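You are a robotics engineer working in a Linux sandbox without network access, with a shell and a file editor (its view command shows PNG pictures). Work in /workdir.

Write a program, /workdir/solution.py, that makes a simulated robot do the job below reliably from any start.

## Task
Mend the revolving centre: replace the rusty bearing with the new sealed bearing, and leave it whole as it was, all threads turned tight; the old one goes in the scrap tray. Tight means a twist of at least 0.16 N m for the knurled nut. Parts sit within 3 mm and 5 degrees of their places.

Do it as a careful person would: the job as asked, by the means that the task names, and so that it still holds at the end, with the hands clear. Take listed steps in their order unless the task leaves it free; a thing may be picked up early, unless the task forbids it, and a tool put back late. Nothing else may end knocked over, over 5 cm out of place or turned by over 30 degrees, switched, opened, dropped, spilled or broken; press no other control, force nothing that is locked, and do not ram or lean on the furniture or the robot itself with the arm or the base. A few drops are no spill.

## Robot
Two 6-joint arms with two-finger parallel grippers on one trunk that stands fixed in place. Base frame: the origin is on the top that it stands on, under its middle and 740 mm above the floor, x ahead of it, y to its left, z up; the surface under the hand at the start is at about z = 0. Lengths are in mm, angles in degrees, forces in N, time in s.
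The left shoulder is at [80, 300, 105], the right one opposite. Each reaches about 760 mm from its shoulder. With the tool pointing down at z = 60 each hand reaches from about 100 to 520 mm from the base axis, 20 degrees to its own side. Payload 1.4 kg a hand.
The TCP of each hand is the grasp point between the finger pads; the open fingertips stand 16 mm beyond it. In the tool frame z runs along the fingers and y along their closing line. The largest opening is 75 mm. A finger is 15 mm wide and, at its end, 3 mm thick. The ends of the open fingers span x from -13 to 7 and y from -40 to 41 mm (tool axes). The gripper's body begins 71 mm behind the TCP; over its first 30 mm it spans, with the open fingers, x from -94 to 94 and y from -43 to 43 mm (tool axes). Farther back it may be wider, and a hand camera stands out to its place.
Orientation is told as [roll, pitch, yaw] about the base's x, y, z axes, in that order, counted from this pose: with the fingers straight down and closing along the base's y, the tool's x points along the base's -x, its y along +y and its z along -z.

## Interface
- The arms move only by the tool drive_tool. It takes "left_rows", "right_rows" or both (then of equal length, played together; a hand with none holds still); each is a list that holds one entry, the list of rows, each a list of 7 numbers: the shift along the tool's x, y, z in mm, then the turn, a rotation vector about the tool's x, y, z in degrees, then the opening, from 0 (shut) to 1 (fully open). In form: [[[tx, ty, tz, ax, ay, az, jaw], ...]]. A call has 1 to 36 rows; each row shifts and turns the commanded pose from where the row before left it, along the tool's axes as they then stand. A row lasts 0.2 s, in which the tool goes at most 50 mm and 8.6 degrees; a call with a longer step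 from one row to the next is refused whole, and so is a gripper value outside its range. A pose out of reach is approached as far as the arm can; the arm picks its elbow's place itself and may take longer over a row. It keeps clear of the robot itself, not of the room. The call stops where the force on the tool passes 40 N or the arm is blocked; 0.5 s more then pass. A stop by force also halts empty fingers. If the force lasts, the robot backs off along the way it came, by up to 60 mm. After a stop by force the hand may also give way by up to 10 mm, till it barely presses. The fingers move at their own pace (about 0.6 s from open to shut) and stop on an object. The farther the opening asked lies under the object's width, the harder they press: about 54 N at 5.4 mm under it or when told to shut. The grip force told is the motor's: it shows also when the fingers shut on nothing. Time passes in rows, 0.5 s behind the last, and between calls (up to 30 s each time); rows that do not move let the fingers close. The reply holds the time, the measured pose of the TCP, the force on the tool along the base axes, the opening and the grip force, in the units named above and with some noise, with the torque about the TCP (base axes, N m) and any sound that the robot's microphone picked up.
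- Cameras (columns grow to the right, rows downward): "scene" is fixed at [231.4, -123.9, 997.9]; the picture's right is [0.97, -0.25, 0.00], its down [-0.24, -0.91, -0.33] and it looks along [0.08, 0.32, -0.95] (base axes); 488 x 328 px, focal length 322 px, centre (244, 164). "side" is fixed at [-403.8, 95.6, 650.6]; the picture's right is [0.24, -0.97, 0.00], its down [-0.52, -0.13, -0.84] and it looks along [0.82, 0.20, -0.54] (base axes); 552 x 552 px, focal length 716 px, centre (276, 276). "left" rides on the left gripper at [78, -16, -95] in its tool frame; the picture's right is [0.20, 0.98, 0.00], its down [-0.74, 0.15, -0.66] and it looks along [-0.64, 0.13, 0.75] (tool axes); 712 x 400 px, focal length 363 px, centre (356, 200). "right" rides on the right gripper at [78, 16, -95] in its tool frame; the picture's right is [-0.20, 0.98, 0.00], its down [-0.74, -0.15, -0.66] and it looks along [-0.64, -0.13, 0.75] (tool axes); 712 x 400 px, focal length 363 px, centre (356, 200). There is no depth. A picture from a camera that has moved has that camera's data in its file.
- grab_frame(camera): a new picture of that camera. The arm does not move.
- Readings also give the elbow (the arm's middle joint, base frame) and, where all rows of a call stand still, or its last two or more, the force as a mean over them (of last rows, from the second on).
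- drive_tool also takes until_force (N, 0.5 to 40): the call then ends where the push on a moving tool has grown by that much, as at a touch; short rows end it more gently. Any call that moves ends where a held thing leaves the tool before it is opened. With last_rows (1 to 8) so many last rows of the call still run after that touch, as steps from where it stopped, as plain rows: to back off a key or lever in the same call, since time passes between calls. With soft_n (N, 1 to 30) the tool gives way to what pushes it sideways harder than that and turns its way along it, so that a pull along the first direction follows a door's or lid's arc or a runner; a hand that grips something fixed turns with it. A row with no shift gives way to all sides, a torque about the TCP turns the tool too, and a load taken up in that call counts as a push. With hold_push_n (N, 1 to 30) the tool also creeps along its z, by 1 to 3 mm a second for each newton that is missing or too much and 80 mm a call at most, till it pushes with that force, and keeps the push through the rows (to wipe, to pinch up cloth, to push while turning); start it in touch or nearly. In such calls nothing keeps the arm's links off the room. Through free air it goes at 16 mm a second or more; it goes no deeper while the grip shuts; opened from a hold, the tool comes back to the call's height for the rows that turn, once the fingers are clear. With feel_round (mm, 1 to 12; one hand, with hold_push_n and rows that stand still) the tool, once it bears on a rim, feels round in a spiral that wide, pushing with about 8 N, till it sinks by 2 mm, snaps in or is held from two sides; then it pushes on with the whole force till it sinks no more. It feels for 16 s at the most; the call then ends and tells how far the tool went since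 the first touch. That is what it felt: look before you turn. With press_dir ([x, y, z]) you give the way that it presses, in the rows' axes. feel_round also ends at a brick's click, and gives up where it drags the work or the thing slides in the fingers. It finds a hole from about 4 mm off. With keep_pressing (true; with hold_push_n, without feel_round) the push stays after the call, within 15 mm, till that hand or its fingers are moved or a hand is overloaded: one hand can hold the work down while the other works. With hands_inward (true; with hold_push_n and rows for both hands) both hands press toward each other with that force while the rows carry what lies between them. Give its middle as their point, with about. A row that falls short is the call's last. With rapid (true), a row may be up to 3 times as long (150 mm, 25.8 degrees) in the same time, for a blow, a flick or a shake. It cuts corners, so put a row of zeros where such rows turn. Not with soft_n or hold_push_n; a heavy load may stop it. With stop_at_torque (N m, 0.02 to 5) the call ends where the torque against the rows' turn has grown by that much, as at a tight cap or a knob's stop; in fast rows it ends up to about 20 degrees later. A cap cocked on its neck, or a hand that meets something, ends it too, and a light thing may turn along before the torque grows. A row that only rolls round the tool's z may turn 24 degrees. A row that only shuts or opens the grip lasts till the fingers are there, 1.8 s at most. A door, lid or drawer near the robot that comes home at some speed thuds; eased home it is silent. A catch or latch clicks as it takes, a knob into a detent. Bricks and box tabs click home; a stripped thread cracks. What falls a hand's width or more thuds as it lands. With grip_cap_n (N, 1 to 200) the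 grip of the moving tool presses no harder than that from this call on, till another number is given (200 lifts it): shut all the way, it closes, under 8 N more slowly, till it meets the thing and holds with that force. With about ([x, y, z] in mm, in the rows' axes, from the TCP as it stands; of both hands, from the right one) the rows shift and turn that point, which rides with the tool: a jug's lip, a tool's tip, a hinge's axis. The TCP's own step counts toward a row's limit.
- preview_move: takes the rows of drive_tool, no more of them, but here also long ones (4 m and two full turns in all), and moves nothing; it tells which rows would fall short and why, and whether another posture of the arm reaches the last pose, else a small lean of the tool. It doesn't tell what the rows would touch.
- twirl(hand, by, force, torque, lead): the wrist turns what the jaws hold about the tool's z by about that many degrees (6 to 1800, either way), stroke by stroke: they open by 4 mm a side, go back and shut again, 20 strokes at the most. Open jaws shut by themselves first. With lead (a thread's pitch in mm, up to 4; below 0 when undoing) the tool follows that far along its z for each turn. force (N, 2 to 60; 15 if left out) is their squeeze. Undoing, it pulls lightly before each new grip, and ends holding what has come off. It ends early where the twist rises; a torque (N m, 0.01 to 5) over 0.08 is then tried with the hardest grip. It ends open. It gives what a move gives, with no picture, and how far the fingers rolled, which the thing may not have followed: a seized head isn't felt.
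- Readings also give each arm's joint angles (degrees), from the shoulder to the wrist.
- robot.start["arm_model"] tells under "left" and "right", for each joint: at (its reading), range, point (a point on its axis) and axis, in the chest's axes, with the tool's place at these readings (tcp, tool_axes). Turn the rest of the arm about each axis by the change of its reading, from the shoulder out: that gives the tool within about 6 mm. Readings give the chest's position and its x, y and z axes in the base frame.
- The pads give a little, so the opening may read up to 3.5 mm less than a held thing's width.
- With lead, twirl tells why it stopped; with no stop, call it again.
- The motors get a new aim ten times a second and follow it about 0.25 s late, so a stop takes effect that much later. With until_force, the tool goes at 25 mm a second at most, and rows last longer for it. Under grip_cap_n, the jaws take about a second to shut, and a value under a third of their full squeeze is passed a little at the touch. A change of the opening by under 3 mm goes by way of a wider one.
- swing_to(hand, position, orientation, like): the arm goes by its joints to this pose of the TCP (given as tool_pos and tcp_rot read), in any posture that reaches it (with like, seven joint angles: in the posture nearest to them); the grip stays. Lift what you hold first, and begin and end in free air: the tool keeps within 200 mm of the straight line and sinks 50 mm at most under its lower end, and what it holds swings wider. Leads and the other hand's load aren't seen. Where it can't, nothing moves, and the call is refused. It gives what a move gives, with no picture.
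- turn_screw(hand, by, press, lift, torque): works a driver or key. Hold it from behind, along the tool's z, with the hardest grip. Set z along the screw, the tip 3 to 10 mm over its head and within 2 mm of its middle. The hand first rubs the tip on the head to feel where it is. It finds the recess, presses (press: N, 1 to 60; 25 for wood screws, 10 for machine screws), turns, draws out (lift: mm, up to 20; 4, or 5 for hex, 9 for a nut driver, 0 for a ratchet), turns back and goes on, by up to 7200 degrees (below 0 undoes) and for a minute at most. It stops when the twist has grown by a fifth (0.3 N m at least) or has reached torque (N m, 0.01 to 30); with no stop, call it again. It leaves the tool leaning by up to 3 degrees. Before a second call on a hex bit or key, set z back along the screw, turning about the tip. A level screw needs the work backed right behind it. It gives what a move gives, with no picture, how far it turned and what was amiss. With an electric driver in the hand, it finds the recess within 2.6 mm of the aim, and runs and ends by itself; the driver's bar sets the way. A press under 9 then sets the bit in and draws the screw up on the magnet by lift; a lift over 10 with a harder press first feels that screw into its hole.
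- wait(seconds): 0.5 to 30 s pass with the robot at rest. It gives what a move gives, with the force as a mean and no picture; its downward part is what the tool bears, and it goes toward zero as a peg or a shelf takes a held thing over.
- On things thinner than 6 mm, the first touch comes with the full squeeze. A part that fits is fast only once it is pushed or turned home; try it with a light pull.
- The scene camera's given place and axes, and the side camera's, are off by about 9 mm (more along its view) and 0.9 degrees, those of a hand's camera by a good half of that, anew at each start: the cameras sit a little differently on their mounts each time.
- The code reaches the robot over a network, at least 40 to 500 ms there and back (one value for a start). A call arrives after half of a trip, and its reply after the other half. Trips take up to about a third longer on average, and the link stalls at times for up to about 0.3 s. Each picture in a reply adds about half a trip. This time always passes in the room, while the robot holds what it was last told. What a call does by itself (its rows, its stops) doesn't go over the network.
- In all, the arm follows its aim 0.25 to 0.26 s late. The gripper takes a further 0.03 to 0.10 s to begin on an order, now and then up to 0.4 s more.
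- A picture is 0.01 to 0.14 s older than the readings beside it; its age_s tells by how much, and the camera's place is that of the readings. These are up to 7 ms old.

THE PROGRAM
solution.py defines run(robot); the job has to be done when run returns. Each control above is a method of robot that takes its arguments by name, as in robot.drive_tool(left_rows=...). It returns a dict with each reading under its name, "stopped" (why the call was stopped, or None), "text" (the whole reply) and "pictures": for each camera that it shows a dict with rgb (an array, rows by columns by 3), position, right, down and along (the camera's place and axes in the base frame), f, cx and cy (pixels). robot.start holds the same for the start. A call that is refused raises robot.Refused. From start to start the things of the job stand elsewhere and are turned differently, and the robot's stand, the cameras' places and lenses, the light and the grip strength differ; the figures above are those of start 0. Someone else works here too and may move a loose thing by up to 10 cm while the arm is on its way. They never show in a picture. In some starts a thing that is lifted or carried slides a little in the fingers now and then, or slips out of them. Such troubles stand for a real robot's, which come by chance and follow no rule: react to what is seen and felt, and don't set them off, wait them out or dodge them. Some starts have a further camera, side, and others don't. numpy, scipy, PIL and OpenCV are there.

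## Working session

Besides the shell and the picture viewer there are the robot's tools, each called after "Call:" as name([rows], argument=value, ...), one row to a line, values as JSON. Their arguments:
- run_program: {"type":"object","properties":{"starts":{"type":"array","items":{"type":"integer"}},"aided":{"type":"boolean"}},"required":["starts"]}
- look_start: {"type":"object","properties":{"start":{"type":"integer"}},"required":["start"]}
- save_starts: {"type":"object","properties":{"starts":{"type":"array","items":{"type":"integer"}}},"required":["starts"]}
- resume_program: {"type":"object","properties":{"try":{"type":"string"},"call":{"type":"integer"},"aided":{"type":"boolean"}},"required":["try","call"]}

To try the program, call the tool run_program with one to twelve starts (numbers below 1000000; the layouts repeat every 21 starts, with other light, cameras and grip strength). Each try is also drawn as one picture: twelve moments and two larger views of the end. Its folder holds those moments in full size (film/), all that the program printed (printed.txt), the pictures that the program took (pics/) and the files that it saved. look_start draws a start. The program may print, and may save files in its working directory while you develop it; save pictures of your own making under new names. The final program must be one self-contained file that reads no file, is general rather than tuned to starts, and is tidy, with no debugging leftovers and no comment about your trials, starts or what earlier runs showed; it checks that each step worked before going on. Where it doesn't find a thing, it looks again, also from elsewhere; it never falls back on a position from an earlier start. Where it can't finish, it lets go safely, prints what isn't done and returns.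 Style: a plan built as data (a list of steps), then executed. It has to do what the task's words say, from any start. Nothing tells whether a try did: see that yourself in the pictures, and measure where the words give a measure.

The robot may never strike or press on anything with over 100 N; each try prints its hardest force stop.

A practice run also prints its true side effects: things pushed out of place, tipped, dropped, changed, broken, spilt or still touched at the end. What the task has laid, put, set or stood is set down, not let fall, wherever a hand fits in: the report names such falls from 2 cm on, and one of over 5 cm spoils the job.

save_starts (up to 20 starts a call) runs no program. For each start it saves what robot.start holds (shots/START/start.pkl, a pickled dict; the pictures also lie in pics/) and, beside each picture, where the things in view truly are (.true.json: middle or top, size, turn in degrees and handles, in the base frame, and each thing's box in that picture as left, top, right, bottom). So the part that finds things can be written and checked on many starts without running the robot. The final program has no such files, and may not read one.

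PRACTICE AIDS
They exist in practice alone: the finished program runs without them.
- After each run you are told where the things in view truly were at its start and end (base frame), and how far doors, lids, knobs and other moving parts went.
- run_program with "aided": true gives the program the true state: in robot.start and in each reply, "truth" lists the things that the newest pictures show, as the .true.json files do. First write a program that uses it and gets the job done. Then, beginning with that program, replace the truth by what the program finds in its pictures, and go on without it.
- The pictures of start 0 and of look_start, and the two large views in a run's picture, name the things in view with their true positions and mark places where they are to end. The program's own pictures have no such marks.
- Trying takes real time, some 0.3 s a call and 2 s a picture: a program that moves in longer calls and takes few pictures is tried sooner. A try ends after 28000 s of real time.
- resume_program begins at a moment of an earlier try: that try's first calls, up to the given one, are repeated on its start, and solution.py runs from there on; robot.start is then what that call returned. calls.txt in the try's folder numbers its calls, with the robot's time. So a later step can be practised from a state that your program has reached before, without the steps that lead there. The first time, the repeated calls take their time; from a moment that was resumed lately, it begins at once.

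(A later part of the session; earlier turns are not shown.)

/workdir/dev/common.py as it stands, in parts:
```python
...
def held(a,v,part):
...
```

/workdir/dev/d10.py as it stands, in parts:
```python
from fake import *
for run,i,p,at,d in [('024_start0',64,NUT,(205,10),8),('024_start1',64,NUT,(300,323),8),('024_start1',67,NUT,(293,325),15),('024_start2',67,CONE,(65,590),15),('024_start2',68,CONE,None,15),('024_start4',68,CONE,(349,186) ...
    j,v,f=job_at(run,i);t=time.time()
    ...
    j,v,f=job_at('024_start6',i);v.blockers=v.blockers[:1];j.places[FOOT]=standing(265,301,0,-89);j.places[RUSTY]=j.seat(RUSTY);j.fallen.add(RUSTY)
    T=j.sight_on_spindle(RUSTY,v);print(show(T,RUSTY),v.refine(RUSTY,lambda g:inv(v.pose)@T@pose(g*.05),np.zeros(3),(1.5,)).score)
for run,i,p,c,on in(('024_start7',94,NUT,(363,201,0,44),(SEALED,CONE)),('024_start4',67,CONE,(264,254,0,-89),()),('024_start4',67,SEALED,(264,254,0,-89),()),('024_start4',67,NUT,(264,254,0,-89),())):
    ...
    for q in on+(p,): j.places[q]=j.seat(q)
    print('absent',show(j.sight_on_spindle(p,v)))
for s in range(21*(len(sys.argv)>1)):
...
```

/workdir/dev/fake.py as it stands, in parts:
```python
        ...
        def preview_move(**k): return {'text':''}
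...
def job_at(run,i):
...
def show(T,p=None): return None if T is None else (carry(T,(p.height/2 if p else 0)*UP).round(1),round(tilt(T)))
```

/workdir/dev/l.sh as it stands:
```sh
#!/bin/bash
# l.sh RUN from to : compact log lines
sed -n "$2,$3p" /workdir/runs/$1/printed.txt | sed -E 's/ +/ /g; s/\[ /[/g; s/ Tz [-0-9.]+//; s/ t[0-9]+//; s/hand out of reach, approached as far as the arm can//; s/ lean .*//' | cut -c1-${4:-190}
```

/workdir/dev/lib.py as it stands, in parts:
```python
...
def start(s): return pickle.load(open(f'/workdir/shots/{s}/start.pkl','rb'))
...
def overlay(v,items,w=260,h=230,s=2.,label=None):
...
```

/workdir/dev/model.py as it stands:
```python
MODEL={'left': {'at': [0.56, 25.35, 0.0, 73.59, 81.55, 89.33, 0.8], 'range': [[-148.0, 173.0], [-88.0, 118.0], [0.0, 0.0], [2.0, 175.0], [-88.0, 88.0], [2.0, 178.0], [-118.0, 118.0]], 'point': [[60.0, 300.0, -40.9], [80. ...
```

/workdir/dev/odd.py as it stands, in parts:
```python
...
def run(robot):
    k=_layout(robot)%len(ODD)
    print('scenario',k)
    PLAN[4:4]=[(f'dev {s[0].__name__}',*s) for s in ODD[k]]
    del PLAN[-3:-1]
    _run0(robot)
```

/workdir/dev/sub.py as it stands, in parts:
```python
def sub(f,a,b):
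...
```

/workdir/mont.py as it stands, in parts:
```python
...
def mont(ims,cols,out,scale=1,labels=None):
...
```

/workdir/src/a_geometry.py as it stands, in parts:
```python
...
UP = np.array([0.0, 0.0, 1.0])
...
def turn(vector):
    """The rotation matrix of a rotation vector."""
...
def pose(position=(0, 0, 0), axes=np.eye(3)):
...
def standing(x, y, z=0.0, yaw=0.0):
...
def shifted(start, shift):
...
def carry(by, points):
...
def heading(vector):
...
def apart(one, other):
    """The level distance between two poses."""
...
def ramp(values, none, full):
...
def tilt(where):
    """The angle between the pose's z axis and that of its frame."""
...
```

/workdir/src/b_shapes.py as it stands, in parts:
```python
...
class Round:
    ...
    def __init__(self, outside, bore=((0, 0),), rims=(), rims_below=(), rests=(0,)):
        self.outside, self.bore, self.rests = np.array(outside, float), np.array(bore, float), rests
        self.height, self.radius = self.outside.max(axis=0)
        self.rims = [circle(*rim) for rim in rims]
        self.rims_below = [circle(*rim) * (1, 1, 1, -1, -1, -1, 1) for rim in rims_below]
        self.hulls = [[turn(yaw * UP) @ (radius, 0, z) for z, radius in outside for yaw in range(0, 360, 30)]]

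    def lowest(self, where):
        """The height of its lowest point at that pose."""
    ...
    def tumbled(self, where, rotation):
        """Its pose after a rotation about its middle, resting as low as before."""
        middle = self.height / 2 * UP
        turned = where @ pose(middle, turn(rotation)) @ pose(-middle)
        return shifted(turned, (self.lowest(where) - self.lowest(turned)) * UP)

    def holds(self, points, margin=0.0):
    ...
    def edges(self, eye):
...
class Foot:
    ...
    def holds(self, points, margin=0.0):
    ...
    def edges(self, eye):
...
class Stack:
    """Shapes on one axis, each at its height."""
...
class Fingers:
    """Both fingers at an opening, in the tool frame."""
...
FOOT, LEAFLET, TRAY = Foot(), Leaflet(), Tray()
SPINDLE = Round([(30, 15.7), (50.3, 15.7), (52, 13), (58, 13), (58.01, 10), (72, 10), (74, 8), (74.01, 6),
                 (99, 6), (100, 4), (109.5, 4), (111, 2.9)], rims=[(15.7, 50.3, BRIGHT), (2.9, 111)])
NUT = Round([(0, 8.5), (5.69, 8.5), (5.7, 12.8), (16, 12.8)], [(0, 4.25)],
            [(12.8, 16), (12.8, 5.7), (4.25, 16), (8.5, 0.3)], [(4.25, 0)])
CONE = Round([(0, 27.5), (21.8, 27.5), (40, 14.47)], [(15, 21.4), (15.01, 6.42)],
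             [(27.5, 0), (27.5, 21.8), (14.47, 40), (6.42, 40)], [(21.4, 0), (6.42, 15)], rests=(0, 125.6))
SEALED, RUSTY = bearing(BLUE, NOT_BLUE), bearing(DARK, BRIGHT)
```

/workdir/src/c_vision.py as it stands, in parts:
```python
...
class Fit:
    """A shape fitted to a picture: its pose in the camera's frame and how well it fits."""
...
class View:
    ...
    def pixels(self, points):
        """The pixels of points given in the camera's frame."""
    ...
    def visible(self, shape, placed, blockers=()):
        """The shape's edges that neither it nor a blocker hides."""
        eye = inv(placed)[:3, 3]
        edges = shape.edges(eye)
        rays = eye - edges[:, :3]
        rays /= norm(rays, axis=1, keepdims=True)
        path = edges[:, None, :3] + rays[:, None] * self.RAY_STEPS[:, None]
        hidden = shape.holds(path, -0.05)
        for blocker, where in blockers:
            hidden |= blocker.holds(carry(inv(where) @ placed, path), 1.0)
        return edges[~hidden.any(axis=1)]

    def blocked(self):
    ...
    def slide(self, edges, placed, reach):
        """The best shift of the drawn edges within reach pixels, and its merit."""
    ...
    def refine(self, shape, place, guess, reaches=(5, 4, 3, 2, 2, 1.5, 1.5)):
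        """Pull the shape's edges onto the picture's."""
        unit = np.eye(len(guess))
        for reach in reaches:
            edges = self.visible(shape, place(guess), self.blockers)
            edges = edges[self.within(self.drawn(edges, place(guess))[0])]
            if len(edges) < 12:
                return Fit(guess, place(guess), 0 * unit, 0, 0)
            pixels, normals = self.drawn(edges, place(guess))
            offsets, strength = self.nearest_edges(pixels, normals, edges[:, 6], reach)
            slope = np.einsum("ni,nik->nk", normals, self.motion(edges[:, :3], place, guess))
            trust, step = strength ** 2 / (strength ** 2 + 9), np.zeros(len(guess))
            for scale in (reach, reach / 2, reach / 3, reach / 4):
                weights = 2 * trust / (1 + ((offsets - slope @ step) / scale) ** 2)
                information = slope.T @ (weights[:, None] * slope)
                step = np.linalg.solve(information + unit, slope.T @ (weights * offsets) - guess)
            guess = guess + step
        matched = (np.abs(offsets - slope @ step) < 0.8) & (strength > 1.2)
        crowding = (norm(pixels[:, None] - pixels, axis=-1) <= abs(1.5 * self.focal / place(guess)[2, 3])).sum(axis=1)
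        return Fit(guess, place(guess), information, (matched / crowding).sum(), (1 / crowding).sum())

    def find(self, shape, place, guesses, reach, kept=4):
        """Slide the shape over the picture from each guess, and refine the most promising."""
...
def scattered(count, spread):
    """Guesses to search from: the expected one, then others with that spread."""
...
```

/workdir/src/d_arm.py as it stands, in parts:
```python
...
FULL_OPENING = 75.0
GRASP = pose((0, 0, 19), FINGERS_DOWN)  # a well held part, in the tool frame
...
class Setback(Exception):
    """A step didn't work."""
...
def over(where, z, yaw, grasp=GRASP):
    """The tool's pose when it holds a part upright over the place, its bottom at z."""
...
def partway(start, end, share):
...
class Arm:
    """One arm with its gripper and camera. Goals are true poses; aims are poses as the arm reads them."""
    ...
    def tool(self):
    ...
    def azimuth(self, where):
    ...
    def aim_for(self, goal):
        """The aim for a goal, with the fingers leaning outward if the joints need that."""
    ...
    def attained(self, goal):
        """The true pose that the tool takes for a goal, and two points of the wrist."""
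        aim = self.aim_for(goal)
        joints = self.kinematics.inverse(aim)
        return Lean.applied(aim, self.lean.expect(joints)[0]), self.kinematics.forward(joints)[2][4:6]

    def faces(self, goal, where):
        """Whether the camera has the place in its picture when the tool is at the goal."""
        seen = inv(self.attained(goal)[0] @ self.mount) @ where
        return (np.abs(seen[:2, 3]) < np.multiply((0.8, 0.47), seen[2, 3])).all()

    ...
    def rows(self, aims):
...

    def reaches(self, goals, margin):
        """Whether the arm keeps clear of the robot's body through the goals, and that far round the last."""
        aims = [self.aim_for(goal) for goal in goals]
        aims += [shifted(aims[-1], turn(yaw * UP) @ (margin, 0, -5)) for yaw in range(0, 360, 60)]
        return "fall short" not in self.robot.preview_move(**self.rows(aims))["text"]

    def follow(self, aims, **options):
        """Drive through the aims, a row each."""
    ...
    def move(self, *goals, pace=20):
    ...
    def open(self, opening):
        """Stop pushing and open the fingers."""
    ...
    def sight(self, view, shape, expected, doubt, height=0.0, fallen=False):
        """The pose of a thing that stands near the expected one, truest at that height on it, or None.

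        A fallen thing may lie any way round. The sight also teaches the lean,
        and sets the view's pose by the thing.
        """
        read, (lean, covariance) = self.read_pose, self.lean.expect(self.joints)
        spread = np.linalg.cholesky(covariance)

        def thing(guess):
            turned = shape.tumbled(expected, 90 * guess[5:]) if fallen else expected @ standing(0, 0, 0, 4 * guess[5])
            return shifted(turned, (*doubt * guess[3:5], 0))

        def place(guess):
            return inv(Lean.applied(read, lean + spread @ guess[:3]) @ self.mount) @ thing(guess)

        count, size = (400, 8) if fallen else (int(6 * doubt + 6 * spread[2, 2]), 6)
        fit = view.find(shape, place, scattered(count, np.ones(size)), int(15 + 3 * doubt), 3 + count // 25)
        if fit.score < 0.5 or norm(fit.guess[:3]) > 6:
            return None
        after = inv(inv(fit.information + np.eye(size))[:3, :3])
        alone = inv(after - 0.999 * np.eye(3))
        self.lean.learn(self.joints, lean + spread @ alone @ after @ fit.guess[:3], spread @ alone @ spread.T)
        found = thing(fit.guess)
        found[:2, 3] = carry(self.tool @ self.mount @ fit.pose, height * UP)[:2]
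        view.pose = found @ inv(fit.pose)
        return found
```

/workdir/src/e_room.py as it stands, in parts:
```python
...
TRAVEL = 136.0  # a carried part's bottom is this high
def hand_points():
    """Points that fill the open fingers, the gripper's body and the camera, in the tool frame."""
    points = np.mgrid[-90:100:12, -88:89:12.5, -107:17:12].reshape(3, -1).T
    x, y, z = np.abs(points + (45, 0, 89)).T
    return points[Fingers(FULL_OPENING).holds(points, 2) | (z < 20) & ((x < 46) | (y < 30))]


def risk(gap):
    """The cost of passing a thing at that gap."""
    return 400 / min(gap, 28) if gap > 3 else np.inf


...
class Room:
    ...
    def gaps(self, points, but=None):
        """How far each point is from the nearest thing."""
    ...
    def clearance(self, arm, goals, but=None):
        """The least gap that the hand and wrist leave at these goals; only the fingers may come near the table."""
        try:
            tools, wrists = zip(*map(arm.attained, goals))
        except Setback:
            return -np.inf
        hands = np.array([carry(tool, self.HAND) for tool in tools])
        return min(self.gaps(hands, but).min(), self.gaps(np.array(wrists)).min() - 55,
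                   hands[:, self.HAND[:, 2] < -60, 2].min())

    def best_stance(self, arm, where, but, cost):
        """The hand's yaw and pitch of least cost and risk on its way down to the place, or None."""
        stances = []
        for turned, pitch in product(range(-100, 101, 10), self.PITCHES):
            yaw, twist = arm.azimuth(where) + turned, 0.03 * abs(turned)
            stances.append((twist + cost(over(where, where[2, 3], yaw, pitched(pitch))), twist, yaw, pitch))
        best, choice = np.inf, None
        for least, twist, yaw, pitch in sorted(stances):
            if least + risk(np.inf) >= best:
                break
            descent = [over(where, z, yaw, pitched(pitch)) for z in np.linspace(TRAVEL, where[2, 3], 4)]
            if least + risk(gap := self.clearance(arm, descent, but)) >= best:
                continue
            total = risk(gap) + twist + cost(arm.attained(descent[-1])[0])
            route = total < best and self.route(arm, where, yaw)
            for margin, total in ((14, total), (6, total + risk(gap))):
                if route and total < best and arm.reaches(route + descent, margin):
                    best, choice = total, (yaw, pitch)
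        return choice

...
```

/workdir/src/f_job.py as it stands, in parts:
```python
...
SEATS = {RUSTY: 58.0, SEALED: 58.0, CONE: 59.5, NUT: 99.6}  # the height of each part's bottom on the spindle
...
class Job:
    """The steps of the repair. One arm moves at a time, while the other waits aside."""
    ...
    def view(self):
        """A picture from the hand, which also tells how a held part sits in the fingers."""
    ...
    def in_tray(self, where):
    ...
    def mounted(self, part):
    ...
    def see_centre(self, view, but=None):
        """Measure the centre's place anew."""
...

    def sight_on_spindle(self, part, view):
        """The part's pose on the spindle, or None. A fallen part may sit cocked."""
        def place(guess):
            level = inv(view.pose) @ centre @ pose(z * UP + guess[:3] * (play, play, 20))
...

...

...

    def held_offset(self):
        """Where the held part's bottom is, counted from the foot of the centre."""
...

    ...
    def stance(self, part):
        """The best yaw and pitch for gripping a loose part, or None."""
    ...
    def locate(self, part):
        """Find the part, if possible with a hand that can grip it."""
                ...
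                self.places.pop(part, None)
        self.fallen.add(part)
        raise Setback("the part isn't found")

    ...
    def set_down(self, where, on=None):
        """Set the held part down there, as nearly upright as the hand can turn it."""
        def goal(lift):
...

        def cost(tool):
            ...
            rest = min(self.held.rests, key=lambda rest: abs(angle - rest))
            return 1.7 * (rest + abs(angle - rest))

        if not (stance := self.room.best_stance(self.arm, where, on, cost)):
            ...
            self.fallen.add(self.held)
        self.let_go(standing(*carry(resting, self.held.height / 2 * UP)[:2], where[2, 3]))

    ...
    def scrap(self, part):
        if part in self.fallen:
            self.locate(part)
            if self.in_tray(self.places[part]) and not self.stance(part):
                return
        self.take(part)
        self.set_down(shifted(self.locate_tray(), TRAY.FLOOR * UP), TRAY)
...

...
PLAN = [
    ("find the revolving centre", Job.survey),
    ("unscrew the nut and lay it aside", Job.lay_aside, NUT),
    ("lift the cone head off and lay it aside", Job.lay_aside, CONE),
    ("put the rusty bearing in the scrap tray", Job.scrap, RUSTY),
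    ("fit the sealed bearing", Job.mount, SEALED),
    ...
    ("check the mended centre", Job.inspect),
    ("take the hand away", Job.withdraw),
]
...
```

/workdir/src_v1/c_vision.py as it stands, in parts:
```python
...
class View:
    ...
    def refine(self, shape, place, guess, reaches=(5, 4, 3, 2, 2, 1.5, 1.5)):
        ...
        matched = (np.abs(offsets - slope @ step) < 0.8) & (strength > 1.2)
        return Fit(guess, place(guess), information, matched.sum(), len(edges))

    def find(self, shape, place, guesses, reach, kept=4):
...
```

```bash
cd /workdir; grep -n "sight \[" runs/025_start26/printed.txt | sed -n '28,32p' | cut -c1-140; grep -n -E "TRUE sealed|fit#6[345]" runs/025_start26/printed.txt | sed -n '3,8p' | cut -c1-140; echo; dev/l.sh 025_start25 523 531; dev/l.sh 025_start25 578 585;  echo; dev/l.sh 025_start27 316 322; grep -n -E "sight SEALED|TRUE sealed" runs/025_start27/printed.txt | sed -n '8,34p' | cut -c1-60 | awk '{printf "%s %s %s %s | ", $1,$2,$3,$6}'; dev/l.sh 025_start27 432 448
```

```text
286:    sight [254.2  85.6   0. ]@-40 grasp at [255.4  86.9  55.5] lean [ 1.6  0.9 -0.1]
289:    sight [254.1  85.    0. ]@-40 grasp at [253.4  86.4  19.6] lean [ 1.7  0.9 -0.4]
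292:    sight [253.5  84.2   0. ]@-40 grasp at [254.9  85.   -0.2] lean [ 1.9  0.8 -0.5]
315:    sight [208.5 197.9   0.3]@-6 grasp at [211.8 196.9  14.9] lean [ 1.   1.2 -0.9]
321:    sight [264.4 199.7   0. ]@89 grasp at [256.1 205.4 145.3] lean [0.4 1.2 1.7]
300:      TRUE sealed bearing [196.0, 203.0, 57.0] 24 153.0
313:      TRUE sealed bearing [206.0, 202.0, 8.0] 0 159.0
314:    fit#63 v43 sight SEALED 0.60 g [-0.   0.1  0.8  0.3 -0.2  0.  -0.  -0.1] 
320:    fit#64 v44 sight FOOT+SPINDLE 0.81 g [ 0.3 -0.3  0.2 -0.2  1.1  0.1] 
322:    fit#65 v44 sight_on_spindle SEALED 0.27 g [-0.2 -0.7 -0.8 -1.2  0.3] 
353:      TRUE sealed bearing [308.0, 111.0, 163.0] 21 115.0

 c380 l travel<withdraw 22 [93.5 488.8 149.8] [0.6 4.1 80. ] F [1.2 -3.6 -2.8] w 75.1 0.0 
 candidates v77 CONE ((0.42 [344.2 139.9 0. ]@52) (0.32 [283.7 255.3 0. ]@16) (0.32 [460.9 -70.3 0. ]@9))
 best_stance (0.60 0)
 c386 l travel<look_at 26 [302.1 165.7 153.1] [0. 1.6 -29.5] F [-2.5 3.5 -2.8] w 75.1 0.0 
 fit#103 v78 sight CONE 0.27 g [0. 0. -0.2 -0.4 0.2 0.1 0. -0. ] 
 sight None grasp at [302.7 165.5 137.2]
Looking further: the part isn't where it was.
 best_stance None
 c390 l travel<withdraw 26 [95.1 490.1 147.2] [0.5 4.1 79.9] F [-0.3 -2.9 -2.5] w 75.1 0.1 
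 c439 l travel<look_at 20 [165.1 371.8 150.2] [0.4 -2.9 35.3] F [2.7 0.7 1.3] w 75.1 0.1 
 candidates v90 CONE ((0.37 [328.6 223.3 0. ]@-1) (0.20 [271.5 276.9 0. ]@-5) (0.14 [758.7 799.8 -0. ]@1))
 best_stance (14.06 0)
 c443 l travel<look_at 16 [282.3 238.5 151.6] [-0.1 4. -15.9] F [-2.5 1.5 -2. ] w 75.1 0.0 
 fit#112 v91 sight CONE 0.73 g [-0.1 -0.2 -0.2 -3.3 2.1 0.1 0. -0.1] 
 sight [278.6 259.9 6. ]@-8/13 grasp at [282.2 238.7 134.6]
 best_stance None
Setback in 'put the cone head back': there is no room for the hand.

 c212 l open<let_go 3 [282. 495.9 26.6] [-1.4 -1.1 92.2] F [-1.4 -0.3 3. ] w 41.4 18.5 
 c213 l open<let_go 3 [282.3 496.1 26.7] [-1.5 -1.1 92.2] F [0.3 2.1 1.6] w 61.7 0.0 
 TRUE sealed bearing [284.0, 490.0, 21.0] 28 -18.0
 TRUE rusty bearing [280.0, 525.0, 12.0] 0 -44.0
 fit#64 v44 sight SEALED 0.36 g [-0.2 0.2 -1.3 0.6 -0.7 -0. ] 
 sight None grasp at [282.8 495.7 9.4]
Setback in 'dev _put': the part isn't where it was.
318: TRUE sealed 490.0, | 320: fit#64 v44 0.36 | 358: fit#68 v58 0.15 | 363: fit#69 v59 0.25 | 368: fit#70 v60 0.06 | 373: fit#71 v61 0.08 | 378: fit#72 v62 0.14 | 383: fit#73 v63 0.03 | 388: fit#74 v64 0.02 | 393: fit#75 v65 0.13 | 398: fit#76 v66 0.00 | 407: fit#77 v67 0.39 | 416: fit#78 v68 0.37 | 425: fit#79 v69 0.70 | 430: fit#80 v70 0.72 | 433: TRUE sealed 489.0, | 435: fit#81 v71 0.65 | 441: TRUE sealed 494.0, | 450: TRUE sealed 497.0, | 501: fit#84 v85 0.15 | 509: fit#85 v86 0.35 | 517: fit#86 v87 0.11 | 525: fit#87 v88 0.07 | 533: fit#88 v89 0.10 | 541: fit#89 v90 0.25 | 548: fit#90 v91 0.01 | 559: fit#91 v92 0.01 |  c304 l settle<close_on 18 [278.4 527.8 43.1] [1.6 -1.3 26.5] F [0.7 -0.4 1.5] w 74.4 0.0 
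 TRUE sealed bearing [284.0, 489.0, 21.0] 30 -14.0
 TRUE rusty bearing [279.0, 526.0, 12.0] 0 -44.0
 fit#81 v71 sight SEALED 0.65 g [-0.6 0.3 0.2 -0.2 0.6 0. ] 
 sight [276.9 532.4 4. ]@0 grasp at [278.5 527.6 26.2]
 c306 l settle<close_on 17 [284.8 532.6 35.8] [1.1 -3.7 26.6] F [1. -1.5 10.9] w 75.0 0.5 
 c307 l settle<close_on 17 [283.9 532.4 34.9] [1.5 -4.1 26.5] F [-0.5 -2.3 18.1] w 75.0 1.2 
 c308 l settle<close_on 17 [281.7 531.7 32.8] [1.2 -2.9 26.7] F [2. -0.5 25.8] w 75.0 0.8 
Setback in 'dev _put': the hand doesn't get there.
 TRUE sealed bearing [296.0, 494.0, 26.0] 62 -36.0
 TRUE rusty bearing [277.0, 529.0, 12.0] 0 -41.0
 best_stance (16.97 0)
 c313 l rise<look_at 11 [277.6 536.6 114.9] [4.6 2.4 25.9] F [-2. -1. -1.7] w 74.5 0.0 
 c314 l rise<look_at 1 [278.9 536.6 128.6] [4.7 2.1 25.9] F [-2.2 -1.2 -2. ] w 74.5 0.1 
 c315 l rise<look_at 2 [278.4 534.4 136.1] [4.9 1.1 25.7] F [0.9 2.1 0.2] w 74.5 0.0 
 c316 l rise<look_at 2 [279. 532.6 145.7] [5.5 -0.6 25.4] F [0.4 -0.4 -2. ] w 74.5 0.0 
Looking further: the hand doesn't come up.
```

```bash
cd /workdir; dev/l.sh 025_start26 296 319 | grep '^ c' | cut -c1-100; cd dev; python3 ov.py 025_start25 103 85 112; cd ..; dev/l.sh 025_start23 292 298 | cut -c1-120; dev/l.sh 025_start23 868 874 | cut -c1-120; grep -B1 -m1 "TRUE scrap tray \[28" runs/025_start31/printed.txt | cut -c1-150;  grep -n -A12 -m1 " l set_down<scrap" runs/025_start31/printed.txt | cut -c1-130
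```

```text
 c202 l travel<set_down 23 [192.4 200.1 155.8] [-0.9 -25.3 -6.7] F [2.5 0.1 2. ] w 41.2 15.8 
 c203 l set_down 6 [191.3 200.3 68.9] [-0.4 -25.4 -6.5] F [0.7 0.2 -0.4] w 41.2 16.5 
 c205 l set_down 5 [193.2 198.9 43.8] [-1.2 -26.3 -6. ] F [-0.5 0.2 0.7] w 41.2 17.1 
 c206 l ease<lower 5 [194. 200. 38.2] [-0.9 -26.3 -5.8] F [-0.7 0.4 0.3] w 41.2 17.1 
 c207 l ease<lower 5 [193.3 200.8 31.6] [-0.6 -26.1 -5.8] F [0.9 -1.8 -1.1] w 41.2 16.9 
 c208 l ease<lower 5 [193.7 200.7 28.3] [-0.9 -26.4 -5.6] F [-0.7 0.5 4. ] w 41.2 16.0 
 c209 l ease<lower 5 [194.7 199.8 26.8] [-0.5 -26.6 -6. ] F [-0.2 0.9 5.8] w 41.2 16.7 
 c210 l ease<lower 5 [196.5 199.7 25. ] [-0.6 -26.8 -5.6] F [-1.1 0. 4.5] w 41.6 17.4 
 c211 l ease<lower 5 [198.3 199.5 22.4] [-0.8 -26.5 -5. ] F [-1.2 -0.5 5. ] w 41.6 17.1 
 c212 l ease<lower 5 [199.4 199.2 21.2] [-0.8 -25.6 -4.5] F [-2.5 0.1 6.3] w 41.6 17.3 
 c213 l ease<lower 5 [199.7 199.2 21. ] [-0.7 -24.8 -4.3] F [-2.9 1.7 9.2] w 41.6 17.0 
 c214 l open<let_go 3 [205.4 196.7 33.3] [-0.8 -23. -3.3] F [-2. 1.5 -1.6] w 41.6 17.4 
 c215 l open<let_go 3 [204.9 197.2 33.5] [-0.7 -22.5 -3.1] F [-2.2 0.4 -3. ] w 62.5 0.1 
 c217 l rise 11 [216.5 194.7 164.2] [-1.2 -20.5 -1.2] F [-1.6 0.3 -3.6] w 62.5 0.0 
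 c218 l travel<look_at 10 [256.8 205.4 162.6] [-0.6 0.7 -24.5] F [-4.3 0.3 -1.8] w 75.0 0.0 
 sight [181.6 133.4 0. ]@-0 grasp at [178.9 138.4 25.2]
 c195 l settle<close_on 17 [185.8 128.8 26.9] [0.2 38.9 -53.4] F [-1. 0.2 0. ] w 75.1 0.0 
 fit#61 v41 sight CONE 0.84 g [-0.6 -0.7 -0.5 0.1 -0.2 0. ] 
 sight [181.7 133.2 0. ]@-0 grasp at [179. 138.1 6.6]
 c197 l shut<close_on 4 [185.3 128.4 26.9] [0.1 38.9 -53.5] F [0.5 2. 0.6] w 54.9 18.2 
 c198 l rise<pick_up 11 [179.1 138.1 148.4] [-0.6 4.1 -53.6] F [0.5 -0.1 -0.1] w 33.5 0.1 {'stopped': 'stopped in row 11
Setback in 'dev _tip': stopped in row 11 (left hand): the held thing left the tool; the commanded pose is now the measur
 sight [347.4 151.4 35.4]@127/127 grasp at [356.2 149.7 19.9]
 c719 l settle<close_on 16 [354.4 151. 35. ] [0.6 1.4 -6.6] F [-2. 0.7 -0.2] w 74.6 0.0 
 c720 l settle<close_on 16 [353.6 151. 34.3] [0.6 1.4 -6.6] F [-1.1 0.8 -1. ] w 74.6 0.1 
 c721 l settle<close_on 16 [355.1 150.3 36.2] [0.5 1. -6.7] F [0.3 -0.8 -0.7] w 74.6 0.1 
 c722 l shut<close_on 4 [355.3 150.6 36.2] [0.6 1. -6.6] F [0.7 -0.6 0.3] w 54.8 18.8 
 c723 l rise<pick_up 10 [357.6 150.2 141.2] [-0.1 -1. -6.6] F [1.1 -0.5 1.7] w 35.7 0.0 {'stopped': 'stopped in row 10 (
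Setback in 'put the cone head back': stopped in row 10 (left hand): the held thing left the tool; the commanded pose is 
      TRUE rusty bearing [290.0, 508.0, 12.0] 0 -49.0
      TRUE scrap tray [288.0, 508.0, 15.0] 0 -124.0
261:  c167 t490 l set_down<scrap 7 [292.1 507.6  66.4] [ 1.9 -1.3 41.9] F [-0.1  0.1  0.4] Tz -0.01 w 41.8 15.3 
262-      TRUE rusty bearing [296.0, 505.0, 58.0] 1 -49.0
263-    fit#56 v35 view RUSTY 0.83 g [-0.1  0.3 -0.2 -0.5 -0.1] held [-0.4  0.4 18.5] [-0.5 -0.7  0. ]
264-  c169 t493 l set_down<scrap 5 [292.9 508.6  39.8] [ 1.9 -1.7 41.9] F [-0.2  0.4  1. ] Tz 0.0 w 41.8 15.2 
265-  c170 t495 l ease<lower 5 [293.8 509.2  30.5] [ 1.7 -1.6 41.9] F [ 0.  -0.1  0.1] Tz -0.01 w 41.8 14.9 
266-  c171 t497 l ease<lower 5 [293.  508.2  26.1] [ 1.7 -1.4 41.9] F [ 0.3 -0.4 -0.7] Tz -0.01 w 41.8 15.1 
267-  c172 t498 l ease<lower 5 [292.4 507.2  20.4] [ 1.7 -1.  41.9] F [-1.7 -0.8  1.8] Tz 0.0 w 41.8 14.8 
268-  c173 t500 l ease<lower 5 [292.4 507.4  20.1] [ 1.6 -1.  41.9] F [ 0.4 -0.2  4.1] Tz -0.01 w 41.8 15.3 
269-  c174 t502 l ease<lower 5 [292.2 507.5  19.6] [ 1.6 -1.3 42. ] F [-0.2 -0.9  7.2] Tz 0.02 w 41.8 14.5 
270-  c175 t503 l open<let_go 3 [293.  505.9  20.5] [ 1.6 -1.1 41.7] F [-1.5 -0.7 -0.2] Tz 0.03 w 41.8 15.1 
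271-  c176 t505 l open<let_go 3 [293.  505.1  21.2] [ 1.3 -1.  41.7] F [-0.3  0.4 -1.2] Tz -0.01 w 61.5 0.1 
272-      TRUE rusty bearing [290.0, 508.0, 12.0] 0 -49.0
273-      TRUE scrap tray [288.0, 508.0, 15.0] 0 -124.0
```

View /workdir/v/m.png

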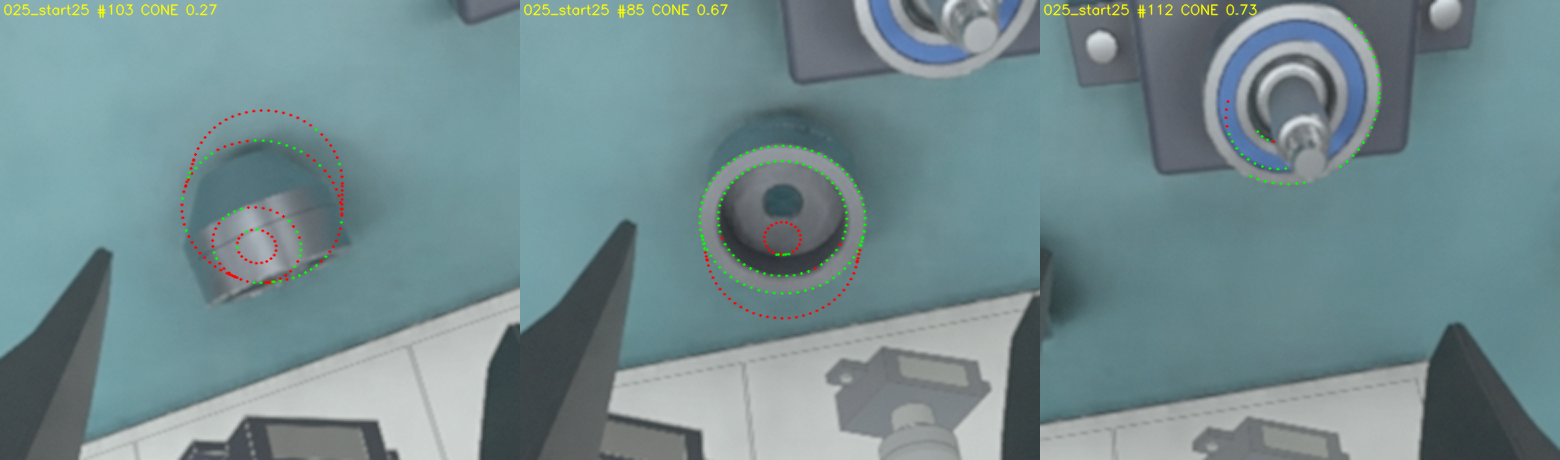

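```bash
cd /workdir
grep -n "TRUE cone" runs/025_start23/printed.txt | awk '$7+0<30' | cut -c1-60 | awk '{printf "%s%s%s%s %s | ",$1,$5,$6,$7,$8}'; cd dev; cat > d13.py <<'E'
from fake import *
ims=[]
for run,i,at,tl in [('025_start25',103,(341,138),126),('025_start25',100,(341,138),126),('025_start25',85,(340,205),180)]:
    j,v,f=job_at(run,i);best=[]
    for y in range(0,360,15):
        place=lambda g:inv(v.pose)@shifted(CONE.tumbled(CONE.tumbled(standing(*at,0,y),(0,tl,0)),(*g[3:]*8,0)),g[:3]*(15,15,2))
        e=v.visible(CONE,place(np.zeros(5)));m=v.slide(e,place(np.zeros(5)),60)[1]
        best.append((v.find(CONE,place,np.zeros((1,5)),60),m,y))
    b=max(best,key=lambda b:b[0].score);print(b[0].score,b[1:],np.sort([x[1] for x in best])[::-1][:6])
    ims.append(overlay(v,[(CONE,b[0].pose)]))
mont(ims,3,'/workdir/v/m.png')
E
python3 d13.py
```

```text
236:[181.0,127.0,20.0] 0 | 301:[257.0,19.0,20.0] 0 | 335:[247.0,33.0,20.0] 0 | 373:[171.0,200.0,20.0] 180 | 481:[364.0,152.0,24.0] 126 | 522:[372.0,151.0,23.0] 126 | 568:[362.0,150.0,23.0] 126 | 608:[367.0,145.0,23.0] 126 | 648:[368.0,146.0,23.0] 126 | 688:[368.0,144.0,23.0] 126 | 728:[368.0,145.0,23.0] 126 | 770:[367.0,146.0,23.0] 126 | 810:[369.0,145.0,23.0] 126 | 850:[363.0,148.0,24.0] 126 | 877:[360.0,150.0,20.0] 180 | 915:[368.0,149.0,23.0] 126 | 951:[367.0,53.0,20.0] 0 | 0.5834082449409917 (0.2140721843470281, 210) [0.35 0.34 0.24 0.24 0.24 0.23]
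0.690602674482506 (0.22668987455822173, 180) [0.3  0.23 0.21 0.21 0.21 0.21]
0.710691823899371 (0.5732356309890747, 150) [0.58 0.57 0.57 0.57 0.57 0.57]
```

View /workdir/v/m.png

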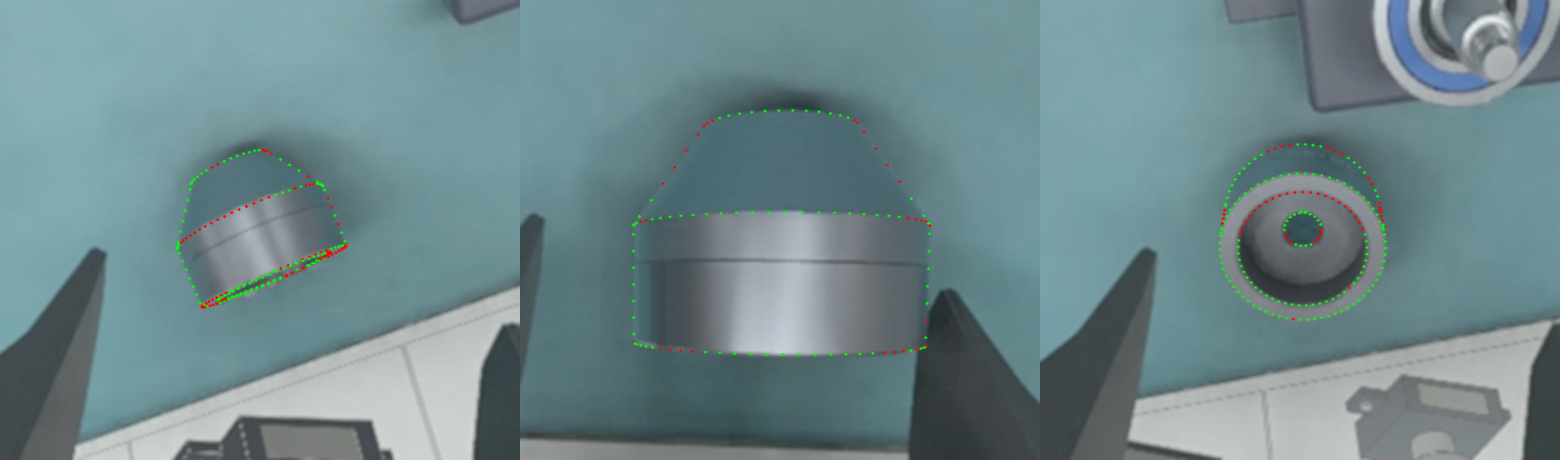

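```bash
cd /workdir/dev && python3 - <<'E'
from sub import sub
sub('c_v','''        crowding = (norm(pixels[:, None] - pixels, axis=-1) <= abs(1.5 * self.focal / place(guess)[2, 3])).sum(axis=1)
        return Fit(guess, place(guess), information, (matched / crowding).sum(), (1 / crowding).sum())
''','''        return Fit(guess, place(guess), information, matched.sum(), len(edges))
''')
sub('c_v','''that neither it nor a blocker hides."""''','''that neither it nor a blocker hides, thinned out where they crowd."""''')
sub('c_v','''        return edges[~hidden.any(axis=1)]
''','''        shown = ~hidden.any(axis=1)
        crowding = (rays[shown] @ rays[shown].T > np.cos(1.5 / norm(eye))).sum(axis=1)
        return edges[shown][np.arange(len(crowding)) % crowding == 0]
''')
s=open('/workdir/src/c_vision.py').read().rstrip('\n')+'''


def tumbles(where):
    """Rotations about a pose's x and y that give it each tilt and heading in which a part may come to lie."""
    rotations = []
    for slant, yaw in product((0, 25, 52, 90, 126, 180), range(0, 360, 15)):
        step = where[:3, :3].T @ turn(yaw * UP) @ turn((0, slant, 0))
        rotations.append(tilt(step) * turn(heading(step[:, 2]) * UP)[:2, 1])
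    return np.unique(np.round(rotations), axis=0)


'''
open('/workdir/src/c_vision.py','w').write(s)
sub('d_','''        def thing(guess):
            turned = shape.tumbled(expected, 90 * guess[5:]) if fallen else expected @ standing(0, 0, 0, 4 * guess[5])
            return shifted(turned, (*doubt * guess[3:5], 0))
''','''        def thing(guess):
            moved = shifted(expected, (*doubt * guess[3:5], 0))
            return shape.tumbled(moved, (*180 * guess[5:], 0)) if fallen else moved @ standing(0, 0, 0, 4 * guess[5])
''')
sub('d_','''        count, size = (400, 8) if fallen else (int(6 * doubt + 6 * spread[2, 2]), 6)
        fit = view.find(shape, place, scattered(count, np.ones(size)), int(15 + 3 * doubt), 3 + count // 25)
        if fit.score < 0.5 or norm(fit.guess[:3]) > 6:
            return None
        after = inv(inv(fit.information + np.eye(size))[:3, :3])
''','''        guesses = scattered(int(6 * doubt + 6 * spread[2, 2]), np.ones(6))
        if fallen:
            guesses = np.pad(tumbles(expected), ((1, 0), (5, 0)))
        fit = view.find(shape, place, guesses, int(15 + 3 * doubt), 60 if fallen else 3 + len(guesses) // 25)
        if fit.score < 0.5 or norm(fit.guess[:3]) > 6:
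            return None
        after = inv(inv(fit.information + np.eye(len(fit.guess)))[:3, :3])
''')
sub('d_','''        aim = self.aim_for(goal)
        for trial in range(4):
            miss = norm((self.read_pose @ GRASP - aim @ GRASP)[:3, 3] * (1, 1, 0.6))
            if trial == 3 and miss > tolerance + 3:
                raise Setback("the hand doesn't get there")
            if trial:
                self.aim = partway(aim, self.read_pose, 0.5 + 0.5 * ramp(miss, 1, 4))
''','''        aim, trim = self.aim_for(goal), pose()
        for trial in range(4):
            miss = norm((self.read_pose @ GRASP - aim @ GRASP)[:3, 3] * (1, 1, 0.6))
            if trial == 3 and miss > tolerance + 3:
                self.aim = trim @ aim
                raise Setback("the hand doesn't get there")
            if trial:
                self.aim = partway(aim, self.read_pose, 0.5 + 0.5 * ramp(miss, 1, 4))
                trim = trim @ aim @ inv(self.aim)
''')
sub('d_','''    def reaches(self, goals, margin):
        """Whether the arm keeps clear of the robot's body through the goals, and that far round the last."""
        aims = [self.aim_for(goal) for goal in goals]
        aims += [shifted(aims[-1], turn(yaw * UP) @ (margin, 0, -5)) for yaw in range(0, 360, 60)]
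''','''    def reaches(self, route, descent, margin):
        """Whether the arm keeps clear of the robot's body on the route, and on the descent shifted by the margin."""
        aims = [self.aim_for(goal) for goal in route] + [shifted(self.aim_for(goal), margin) for goal in descent]
''')
sub('e_','''    """Points that fill the open fingers, the gripper's body and the camera, in the tool frame."""''','''    """Points that fill the closing fingers, the gripper's body and the camera, in the tool frame."""''')
sub('e_','''    return points[Fingers(FULL_OPENING).holds(points, 2) | (z < 20) & ((x < 46) | (y < 30))]''','''    fingers = np.any([Fingers(opening).holds(points, 2) for opening in (25, 50, FULL_OPENING)], axis=0)
    return points[fingers | (z < 20) & ((x < 46) | (y < 30))]''')
sub('e_','if gap > 3 else','if gap > 9 else')
sub('e_','''at these goals; only the fingers may come near the table."""''','''at these goals. The fingers may come nearer than the rest."""''')
sub('e_','''        hands = np.array([carry(tool, self.HAND) for tool in tools])
        return min(self.gaps(hands, but).min(), self.gaps(np.array(wrists)).min() - 55,
                   hands[:, self.HAND[:, 2] < -60, 2].min())
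''','''        hands, fingers = np.array([carry(tool, self.HAND) for tool in tools]), self.HAND[:, 2] > -60
        return min((self.gaps(hands, but) + 5 * fingers).min(), self.gaps(np.array(wrists)).min() - 55,
                   hands[:, ~fingers, 2].min())
''')
sub('e_','''        best, choice = np.inf, None
''','''        body = min((place for _, place in self.fixed), key=lambda place: apart(place, where))
        best, choice, inward = np.inf, None, turn(heading((body - where)[:, 3]) * UP)[:, 0]
''')
sub('e_','''for z in np.linspace(TRAVEL, where[2, 3], 4)]''','''for z in heights]''')
sub('e_','''        stances = []
''','''        stances, heights = [], np.r_[TRAVEL, where[2, 3] + (85, 50, 22, 0)]
''')
sub('e_','''((14, total), (6, total + risk(gap))):
                if route and total < best and arm.reaches(route + descent, margin):''','''((22, total), (12, total + risk(gap))):
                if route and total < best and arm.reaches(route, descent, margin * inward):''')
s=open('/workdir/src/f_job.py').read();a=s.index('    def sight_on_spindle');b=s.index('    def held_offset')
s=s[:a]+'''    def sight_on_spindle(self, part, view, fallen):
        """The part's pose on the spindle, or None. A fallen part may sit cocked."""
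        def place(guess):
            level = inv(view.pose) @ self.places[FOOT] @ pose(z * UP + guess[:3] * (play, play, 20))
            return level @ part.tumbled(pose(), (*cocking * guess[3:], 0))

        z = part.lowest(self.places[part])
        play, cocking, repeats = (2, 10, 6) if fallen else (0.4, 0, 1)
        heights = np.r_[z, np.arange(SEATS[part], SPINDLE.height + 1, 1.5).repeat(repeats)]
        guesses = scattered(len(heights), (0, 0, 0, 1, 1))
        guesses[:, 2] = (heights - z) / 20
        fit = view.find(part, place, guesses, int(5 * play), 3 + repeats)
        found = view.pose @ fit.pose
        likely = fit.score > 0.45 + 0.1 * fallen and norm(fit.guess) < 6
        return found if likely and part.lowest(found) > SEATS[part] - 4 else None

    def sight_loose(self, part, view, doubt, fallen):
        """The pose of a part that lies about, or None. A bearing is the same either way up."""
        found = self.arm.sight(view, part, self.places[part], doubt, fallen=fallen)
        if found is None or self.room.gaps(carry(found, part.middle), part) < 0:
            return None
        return part.tumbled(found, (180, 0, 0)) if part in (RUSTY, SEALED) and tilt(found) > 100 else found

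    def see(self, part, view, doubt):
        """Measure the part's place anew, near where it is thought to be."""
        if mounted := self.mounted(part):
            view.blockers.append((part, inv(view.pose) @ shifted(self.places[FOOT], self.places[part][2, 3] * UP)))
            self.see_centre(view, but=part)
            view.blockers.pop()
        else:
            view.blockers.append((Stack((FOOT, 0), (SPINDLE, 0)), inv(view.pose) @ self.places[FOOT]))
        for fallen in (True,) if part in self.fallen else (False, True):
            found = self.sight_on_spindle(part, view, fallen) if mounted else self.sight_loose(part, view, doubt, fallen)
            if found is not None:
                self.places[part] = found
                return
        del self.places[part]
        raise Setback("the part isn't where it was")

'''+s[b:]
open('/workdir/src/f_job.py','w').write(s)
sub('b_','''        middle = self.height / 2 * UP
        turned = where @ pose(middle, turn(rotation)) @ pose(-middle)
''','''        turned = where @ pose(self.middle, turn(rotation)) @ pose(-self.middle)
''')
sub('b_','''self.outside.max(axis=0)
''','''self.outside.max(axis=0)
        self.middle = self.height / 2 * UP
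''')
sub('f_','carry(resting, self.held.height / 2 * UP)','carry(resting, self.held.middle)')
sub('f_','''        self.fallen.add(part)
        raise Setback("the part isn't found")''','''        raise Setback("the part isn't found")''')
sub('f_','''            return 1.7 * (rest + abs(angle - rest))
''','''            lengthwise = abs(tool[:3, 0] @ turn(self.arm.azimuth(where) * UP)[:, 0])
            return 1.7 * abs(angle - rest) + rest * (1.7 + 0.1 * lengthwise)
''')
sub('f_','''        """Set the held part down there, as nearly upright as the hand can turn it."""''','''        """Set the held part down there, as upright as the hand can turn it, else crosswise for the next grip."""''')
sub('f_','''        if part in self.fallen:
            self.locate(part)
            if self.in_tray(self.places[part]) and not self.stance(part):
                return
''','''        """Set the part down in the tray, unless it lies there."""
        if not self.held and not self.mounted(part):
            self.locate(part)
            if self.in_tray(self.places[part]) and not (part in self.fallen and self.stance(part)):
                return
''')
sub('f_','''    ("take the hand away"''','''    ("check that the rusty bearing is still in the tray", Job.scrap, RUSTY),
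    ("take the hand away"''')
sub('/workdir/dev/odd.py','del PLAN[-3:-1]','del PLAN[-4:-2]')
sub('/workdir/dev/d10.py','T=j.sight_on_spindle(RUSTY,v);','j.see(RUSTY,v,2);T=j.places[RUSTY];')
sub('/workdir/dev/d10.py',"    print('absent',show(j.sight_on_spindle(p,v)))","    j.see_centre(v,p);print('absent',show(j.sight_on_spindle(p,v,True)))")
sub('/workdir/dev/d10.py',"('024_start7',95,NUT,(311,233),15)]","('024_start7',95,NUT,(311,233),15),('025_start25',103,CONE,(344,140),15),('025_start25',100,CONE,(344,134),8),('025_start25',85,CONE,(347,207),15),('025_start27',64,SEALED,(282,495),8)]")
E
python3 d10.py 1 | cut -c1-110; python3 d9.py | cut -c1-100 | awk 'NR%2{a=$0;next}{print a" ## "$0}' | sed 's/p5 [^]]*]//g'
cat > e11.py <<'E'

def run(robot):
    robot.start['arm_model']=MODEL
    robot.start['pictures']=robot.grab_frame(camera='right')['pictures']
    a=Arm(robot,'right');T=a.read_pose;out=turn(a.azimuth(T)*UP)[:,0]
    for name,d in dict(up=UP,out=out,outup=out+UP,inn=-out,down=-UP,side=np.cross(UP,out),side2=-np.cross(UP,out)).items():
        for step in(5,12,30):
            print(name,step,robot.preview_move(**a.rows([shifted(T,d*step*k) for k in(1,2,3)]))['text'][:230])
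    try: a.follow([shifted(T,out*20),shifted(T,out*20+15*UP)])
    except Setback: print(a.reply['text'][:300])
    a.move(over(T,TRAVEL,a.yaw))
E
cd ..; ./mk.sh dev/model.py dev/e11.py; sed -n 196,200p runs/025_start24/calls.txt
```

```text
024_start0 64 None False 1.4
024_start1 64 None False 1.3
024_start1 67 None False 1.3
024_start2 67 None False 1.8
024_start2 68 None False 1.8
024_start4 68 None False 1.9
024_start7 95 (array([313.9, 232.5,   8.2]), 2) 0.8513513513513513 1.5
025_start25 103 None False 2.0
025_start25 100 None False 1.9
025_start25 85 None False 2.0
025_start27 64 None False 2.8
(array([267.1, 301.3,  75.7]), 15) 0.7788461538461539
(array([267.1, 301.4,  75.4]), 15) 0.7884615384615384
absent None
absent None
absent None
absent None
0 left 100 0 gap 29 tilt 0 | left 0 0 gap 90 tilt 0 | 1.1
1 left 0 0 gap 35 tilt 0 | left 0 0 gap 90 tilt 0 | 0.5
2 left 10 0 gap 34 tilt 0 | left 0 0 gap 76 tilt 0 | 0.3
3 left -60 0 gap 40 tilt 0 | left 0 0 gap 79 tilt 0 | 5.5
4 left 0 0 gap 67 tilt 0 | left 0 0 gap 90 tilt 0 | 0.2
5 left -10 0 gap 25 tilt 0 | left 0 0 gap 90 tilt 0 | 0.5
6 left 0 0 gap 90 tilt 0 | left 0 0 gap 54 tilt 0 | 0.3
7 left -30 0 gap 29 tilt 0 | left 0 0 gap 86 tilt 0 | 0.9
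8 left 70 0 gap 23 tilt 0 | left 0 0 gap 70 tilt 0 | 0.9
9 left 20 0 gap 33 tilt 0 | left 0 0 gap 90 tilt 0 | 0.4
10 left 10 0 gap 29 tilt 0 | left 0 0 gap 47 tilt 0 | 0.3
11 left -70 0 gap 30 tilt 0 | left 0 0 gap 78 tilt 0 | 1.1
12 left -50 0 gap 29 tilt 0 | left 0 0 gap 45 tilt 0 | 1.3
13 left -70 0 gap 20 tilt 0 | left -50 0 gap 90 tilt 0 | 5.3
14 left 0 0 gap 31 tilt 0 | left 0 0 gap 82 tilt 0 | 0.4
15 left -60 0 gap 28 tilt 0 | left 0 0 gap 90 tilt 0 | 1.0
16 left 0 0 gap 51 tilt 0 | left 0 0 gap 90 tilt 0 | 0.2
17 left 20 0 gap 36 tilt 0 | left 0 0 gap 58 tilt 0 | 0.4
18 left 20 0 gap 36 tilt 0 | left 0 0 gap 62 tilt 0 | 0.7
19 left 0 0 gap 50 tilt 0 | left 0 0 gap 90 tilt 0 | 0.2
20 left 20 0 gap 29 tilt 0 | left 0 0 gap 77 tilt 0 | 0.3
('CONE', 'see') 60 mean [0.77 0.77] min [0.64 0.66]  ## ('CONE', 'sight') 75 mean [0.83 0.83] min [0.72 0.72] 
('CONE', 'view') 84 mean [0.76 0.76] min [0.62 0.61]  ## ('CONE+NUT', 'sight') 15 mean [0.81 0.81] min [0.7 0.7] 
('FOOT', 'find_centre') 15 mean [0.79 0.77] min [0.71 0.69]  ## ('FOOT+CONE+NUT', 'sight') 15 mean [0.83 0.83] min [0.76 0.75] 
('FOOT+SPINDLE', 'sight') 116 mean [0.81 0.8 ] min [0.69 0.68]  ## ('FOOT+SPINDLE+RUSTY', 'sight') 45 mean [0.78 0.77] min [0.62 0.58] 
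('FOOT+SPINDLE+RUSTY+CONE', 'sight') 60 mean [0.81 0.82] min [0.69 0.7 ]  ## ('FOOT+SPINDLE+SEALED', 'sight') 69 mean [0.81 0.81] min [0.61 0.61] 
('FOOT+SPINDLE+SEALED+CONE', 'sight') 74 mean [0.81 0.81] min [0.66 0.69]  ## ('Fingers', 'calibrate') 17 mean [0.89 0.86] min [0.83 0.83] 
('LEAFLET', 'leaflet') 43 mean [0.62 0.62] min [0.44 0.45]  ## ('NUT', 'see') 120 mean [0.71 0.7 ] min [0.56 0.53] 
('NUT', 'sight') 30 mean [0.74 0.75] min [0.64 0.57]  ## ('NUT', 'view') 86 mean [0.68 0.68] min [0.57 0.53] 
('RUSTY', 'see') 45 mean [0.76 0.76] min [0.69 0.7 ]  ## ('RUSTY', 'sight') 15 mean [0.8 0.8] min [0.73 0.75] 
('RUSTY', 'view') 32 mean [0.79 0.8 ] min [0.71 0.71]  ## ('SEALED', 'see') 15 mean [0.67 0.68] min [0.61 0.62] 
('SEALED', 'sight') 71 mean [0.8  0.81] min [0.64 0.65]  ## ('SEALED', 'view') 59 mean [0.73 0.73] min [0.57 0.58] 
196 531.8 s drive_tool
197 531.8 s grab_frame
198 534.4 s drive_tool
199 541.5 s preview_move
200 541.8 s preview_move
```

Call:
resume_program(try="025_start24", call=198, aided=true)

```text
start 24: the program ran to its end; ended at 538 s after 24 calls; force stops 0; side effects: none; picture: runs/026_start24/film.png
truly, at the start (base frame, mm): sealed bearing middle [123.0, -179.0, 8.0], turned 45.0 degrees; cone head middle [265.0, 50.0, 79.0], turned -90.0 degrees; knurled nut middle [265.0, 50.0, 108.0], turned -90.0 degrees; scrap top [261.0, 283.0, 4.0], turned -59.0 degrees; scrap tray middle [261.0, 283.0, 15.0], turned -59.0 degrees; leaflet middle [515.0, -34.0, 133.0], turned -100.0 degrees
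truly, at the end (base frame, mm): sealed bearing middle [123.0, -179.0, 8.0], turned 45.0 degrees; cone head middle [363.0, 148.0, 20.0], turned -56.0 degrees; knurled nut middle [168.0, -51.0, 8.0], turned -43.0 degrees; rusty bearing middle [266.0, 286.0, 12.0], turned -44.0 degrees; scrap top [261.0, 283.0, 4.0], turned -59.0 degrees; scrap tray middle [261.0, 283.0, 15.0], turned -59.0 degrees; leaflet middle [515.0, -34.0, 133.0], turned -100.0 degrees
```

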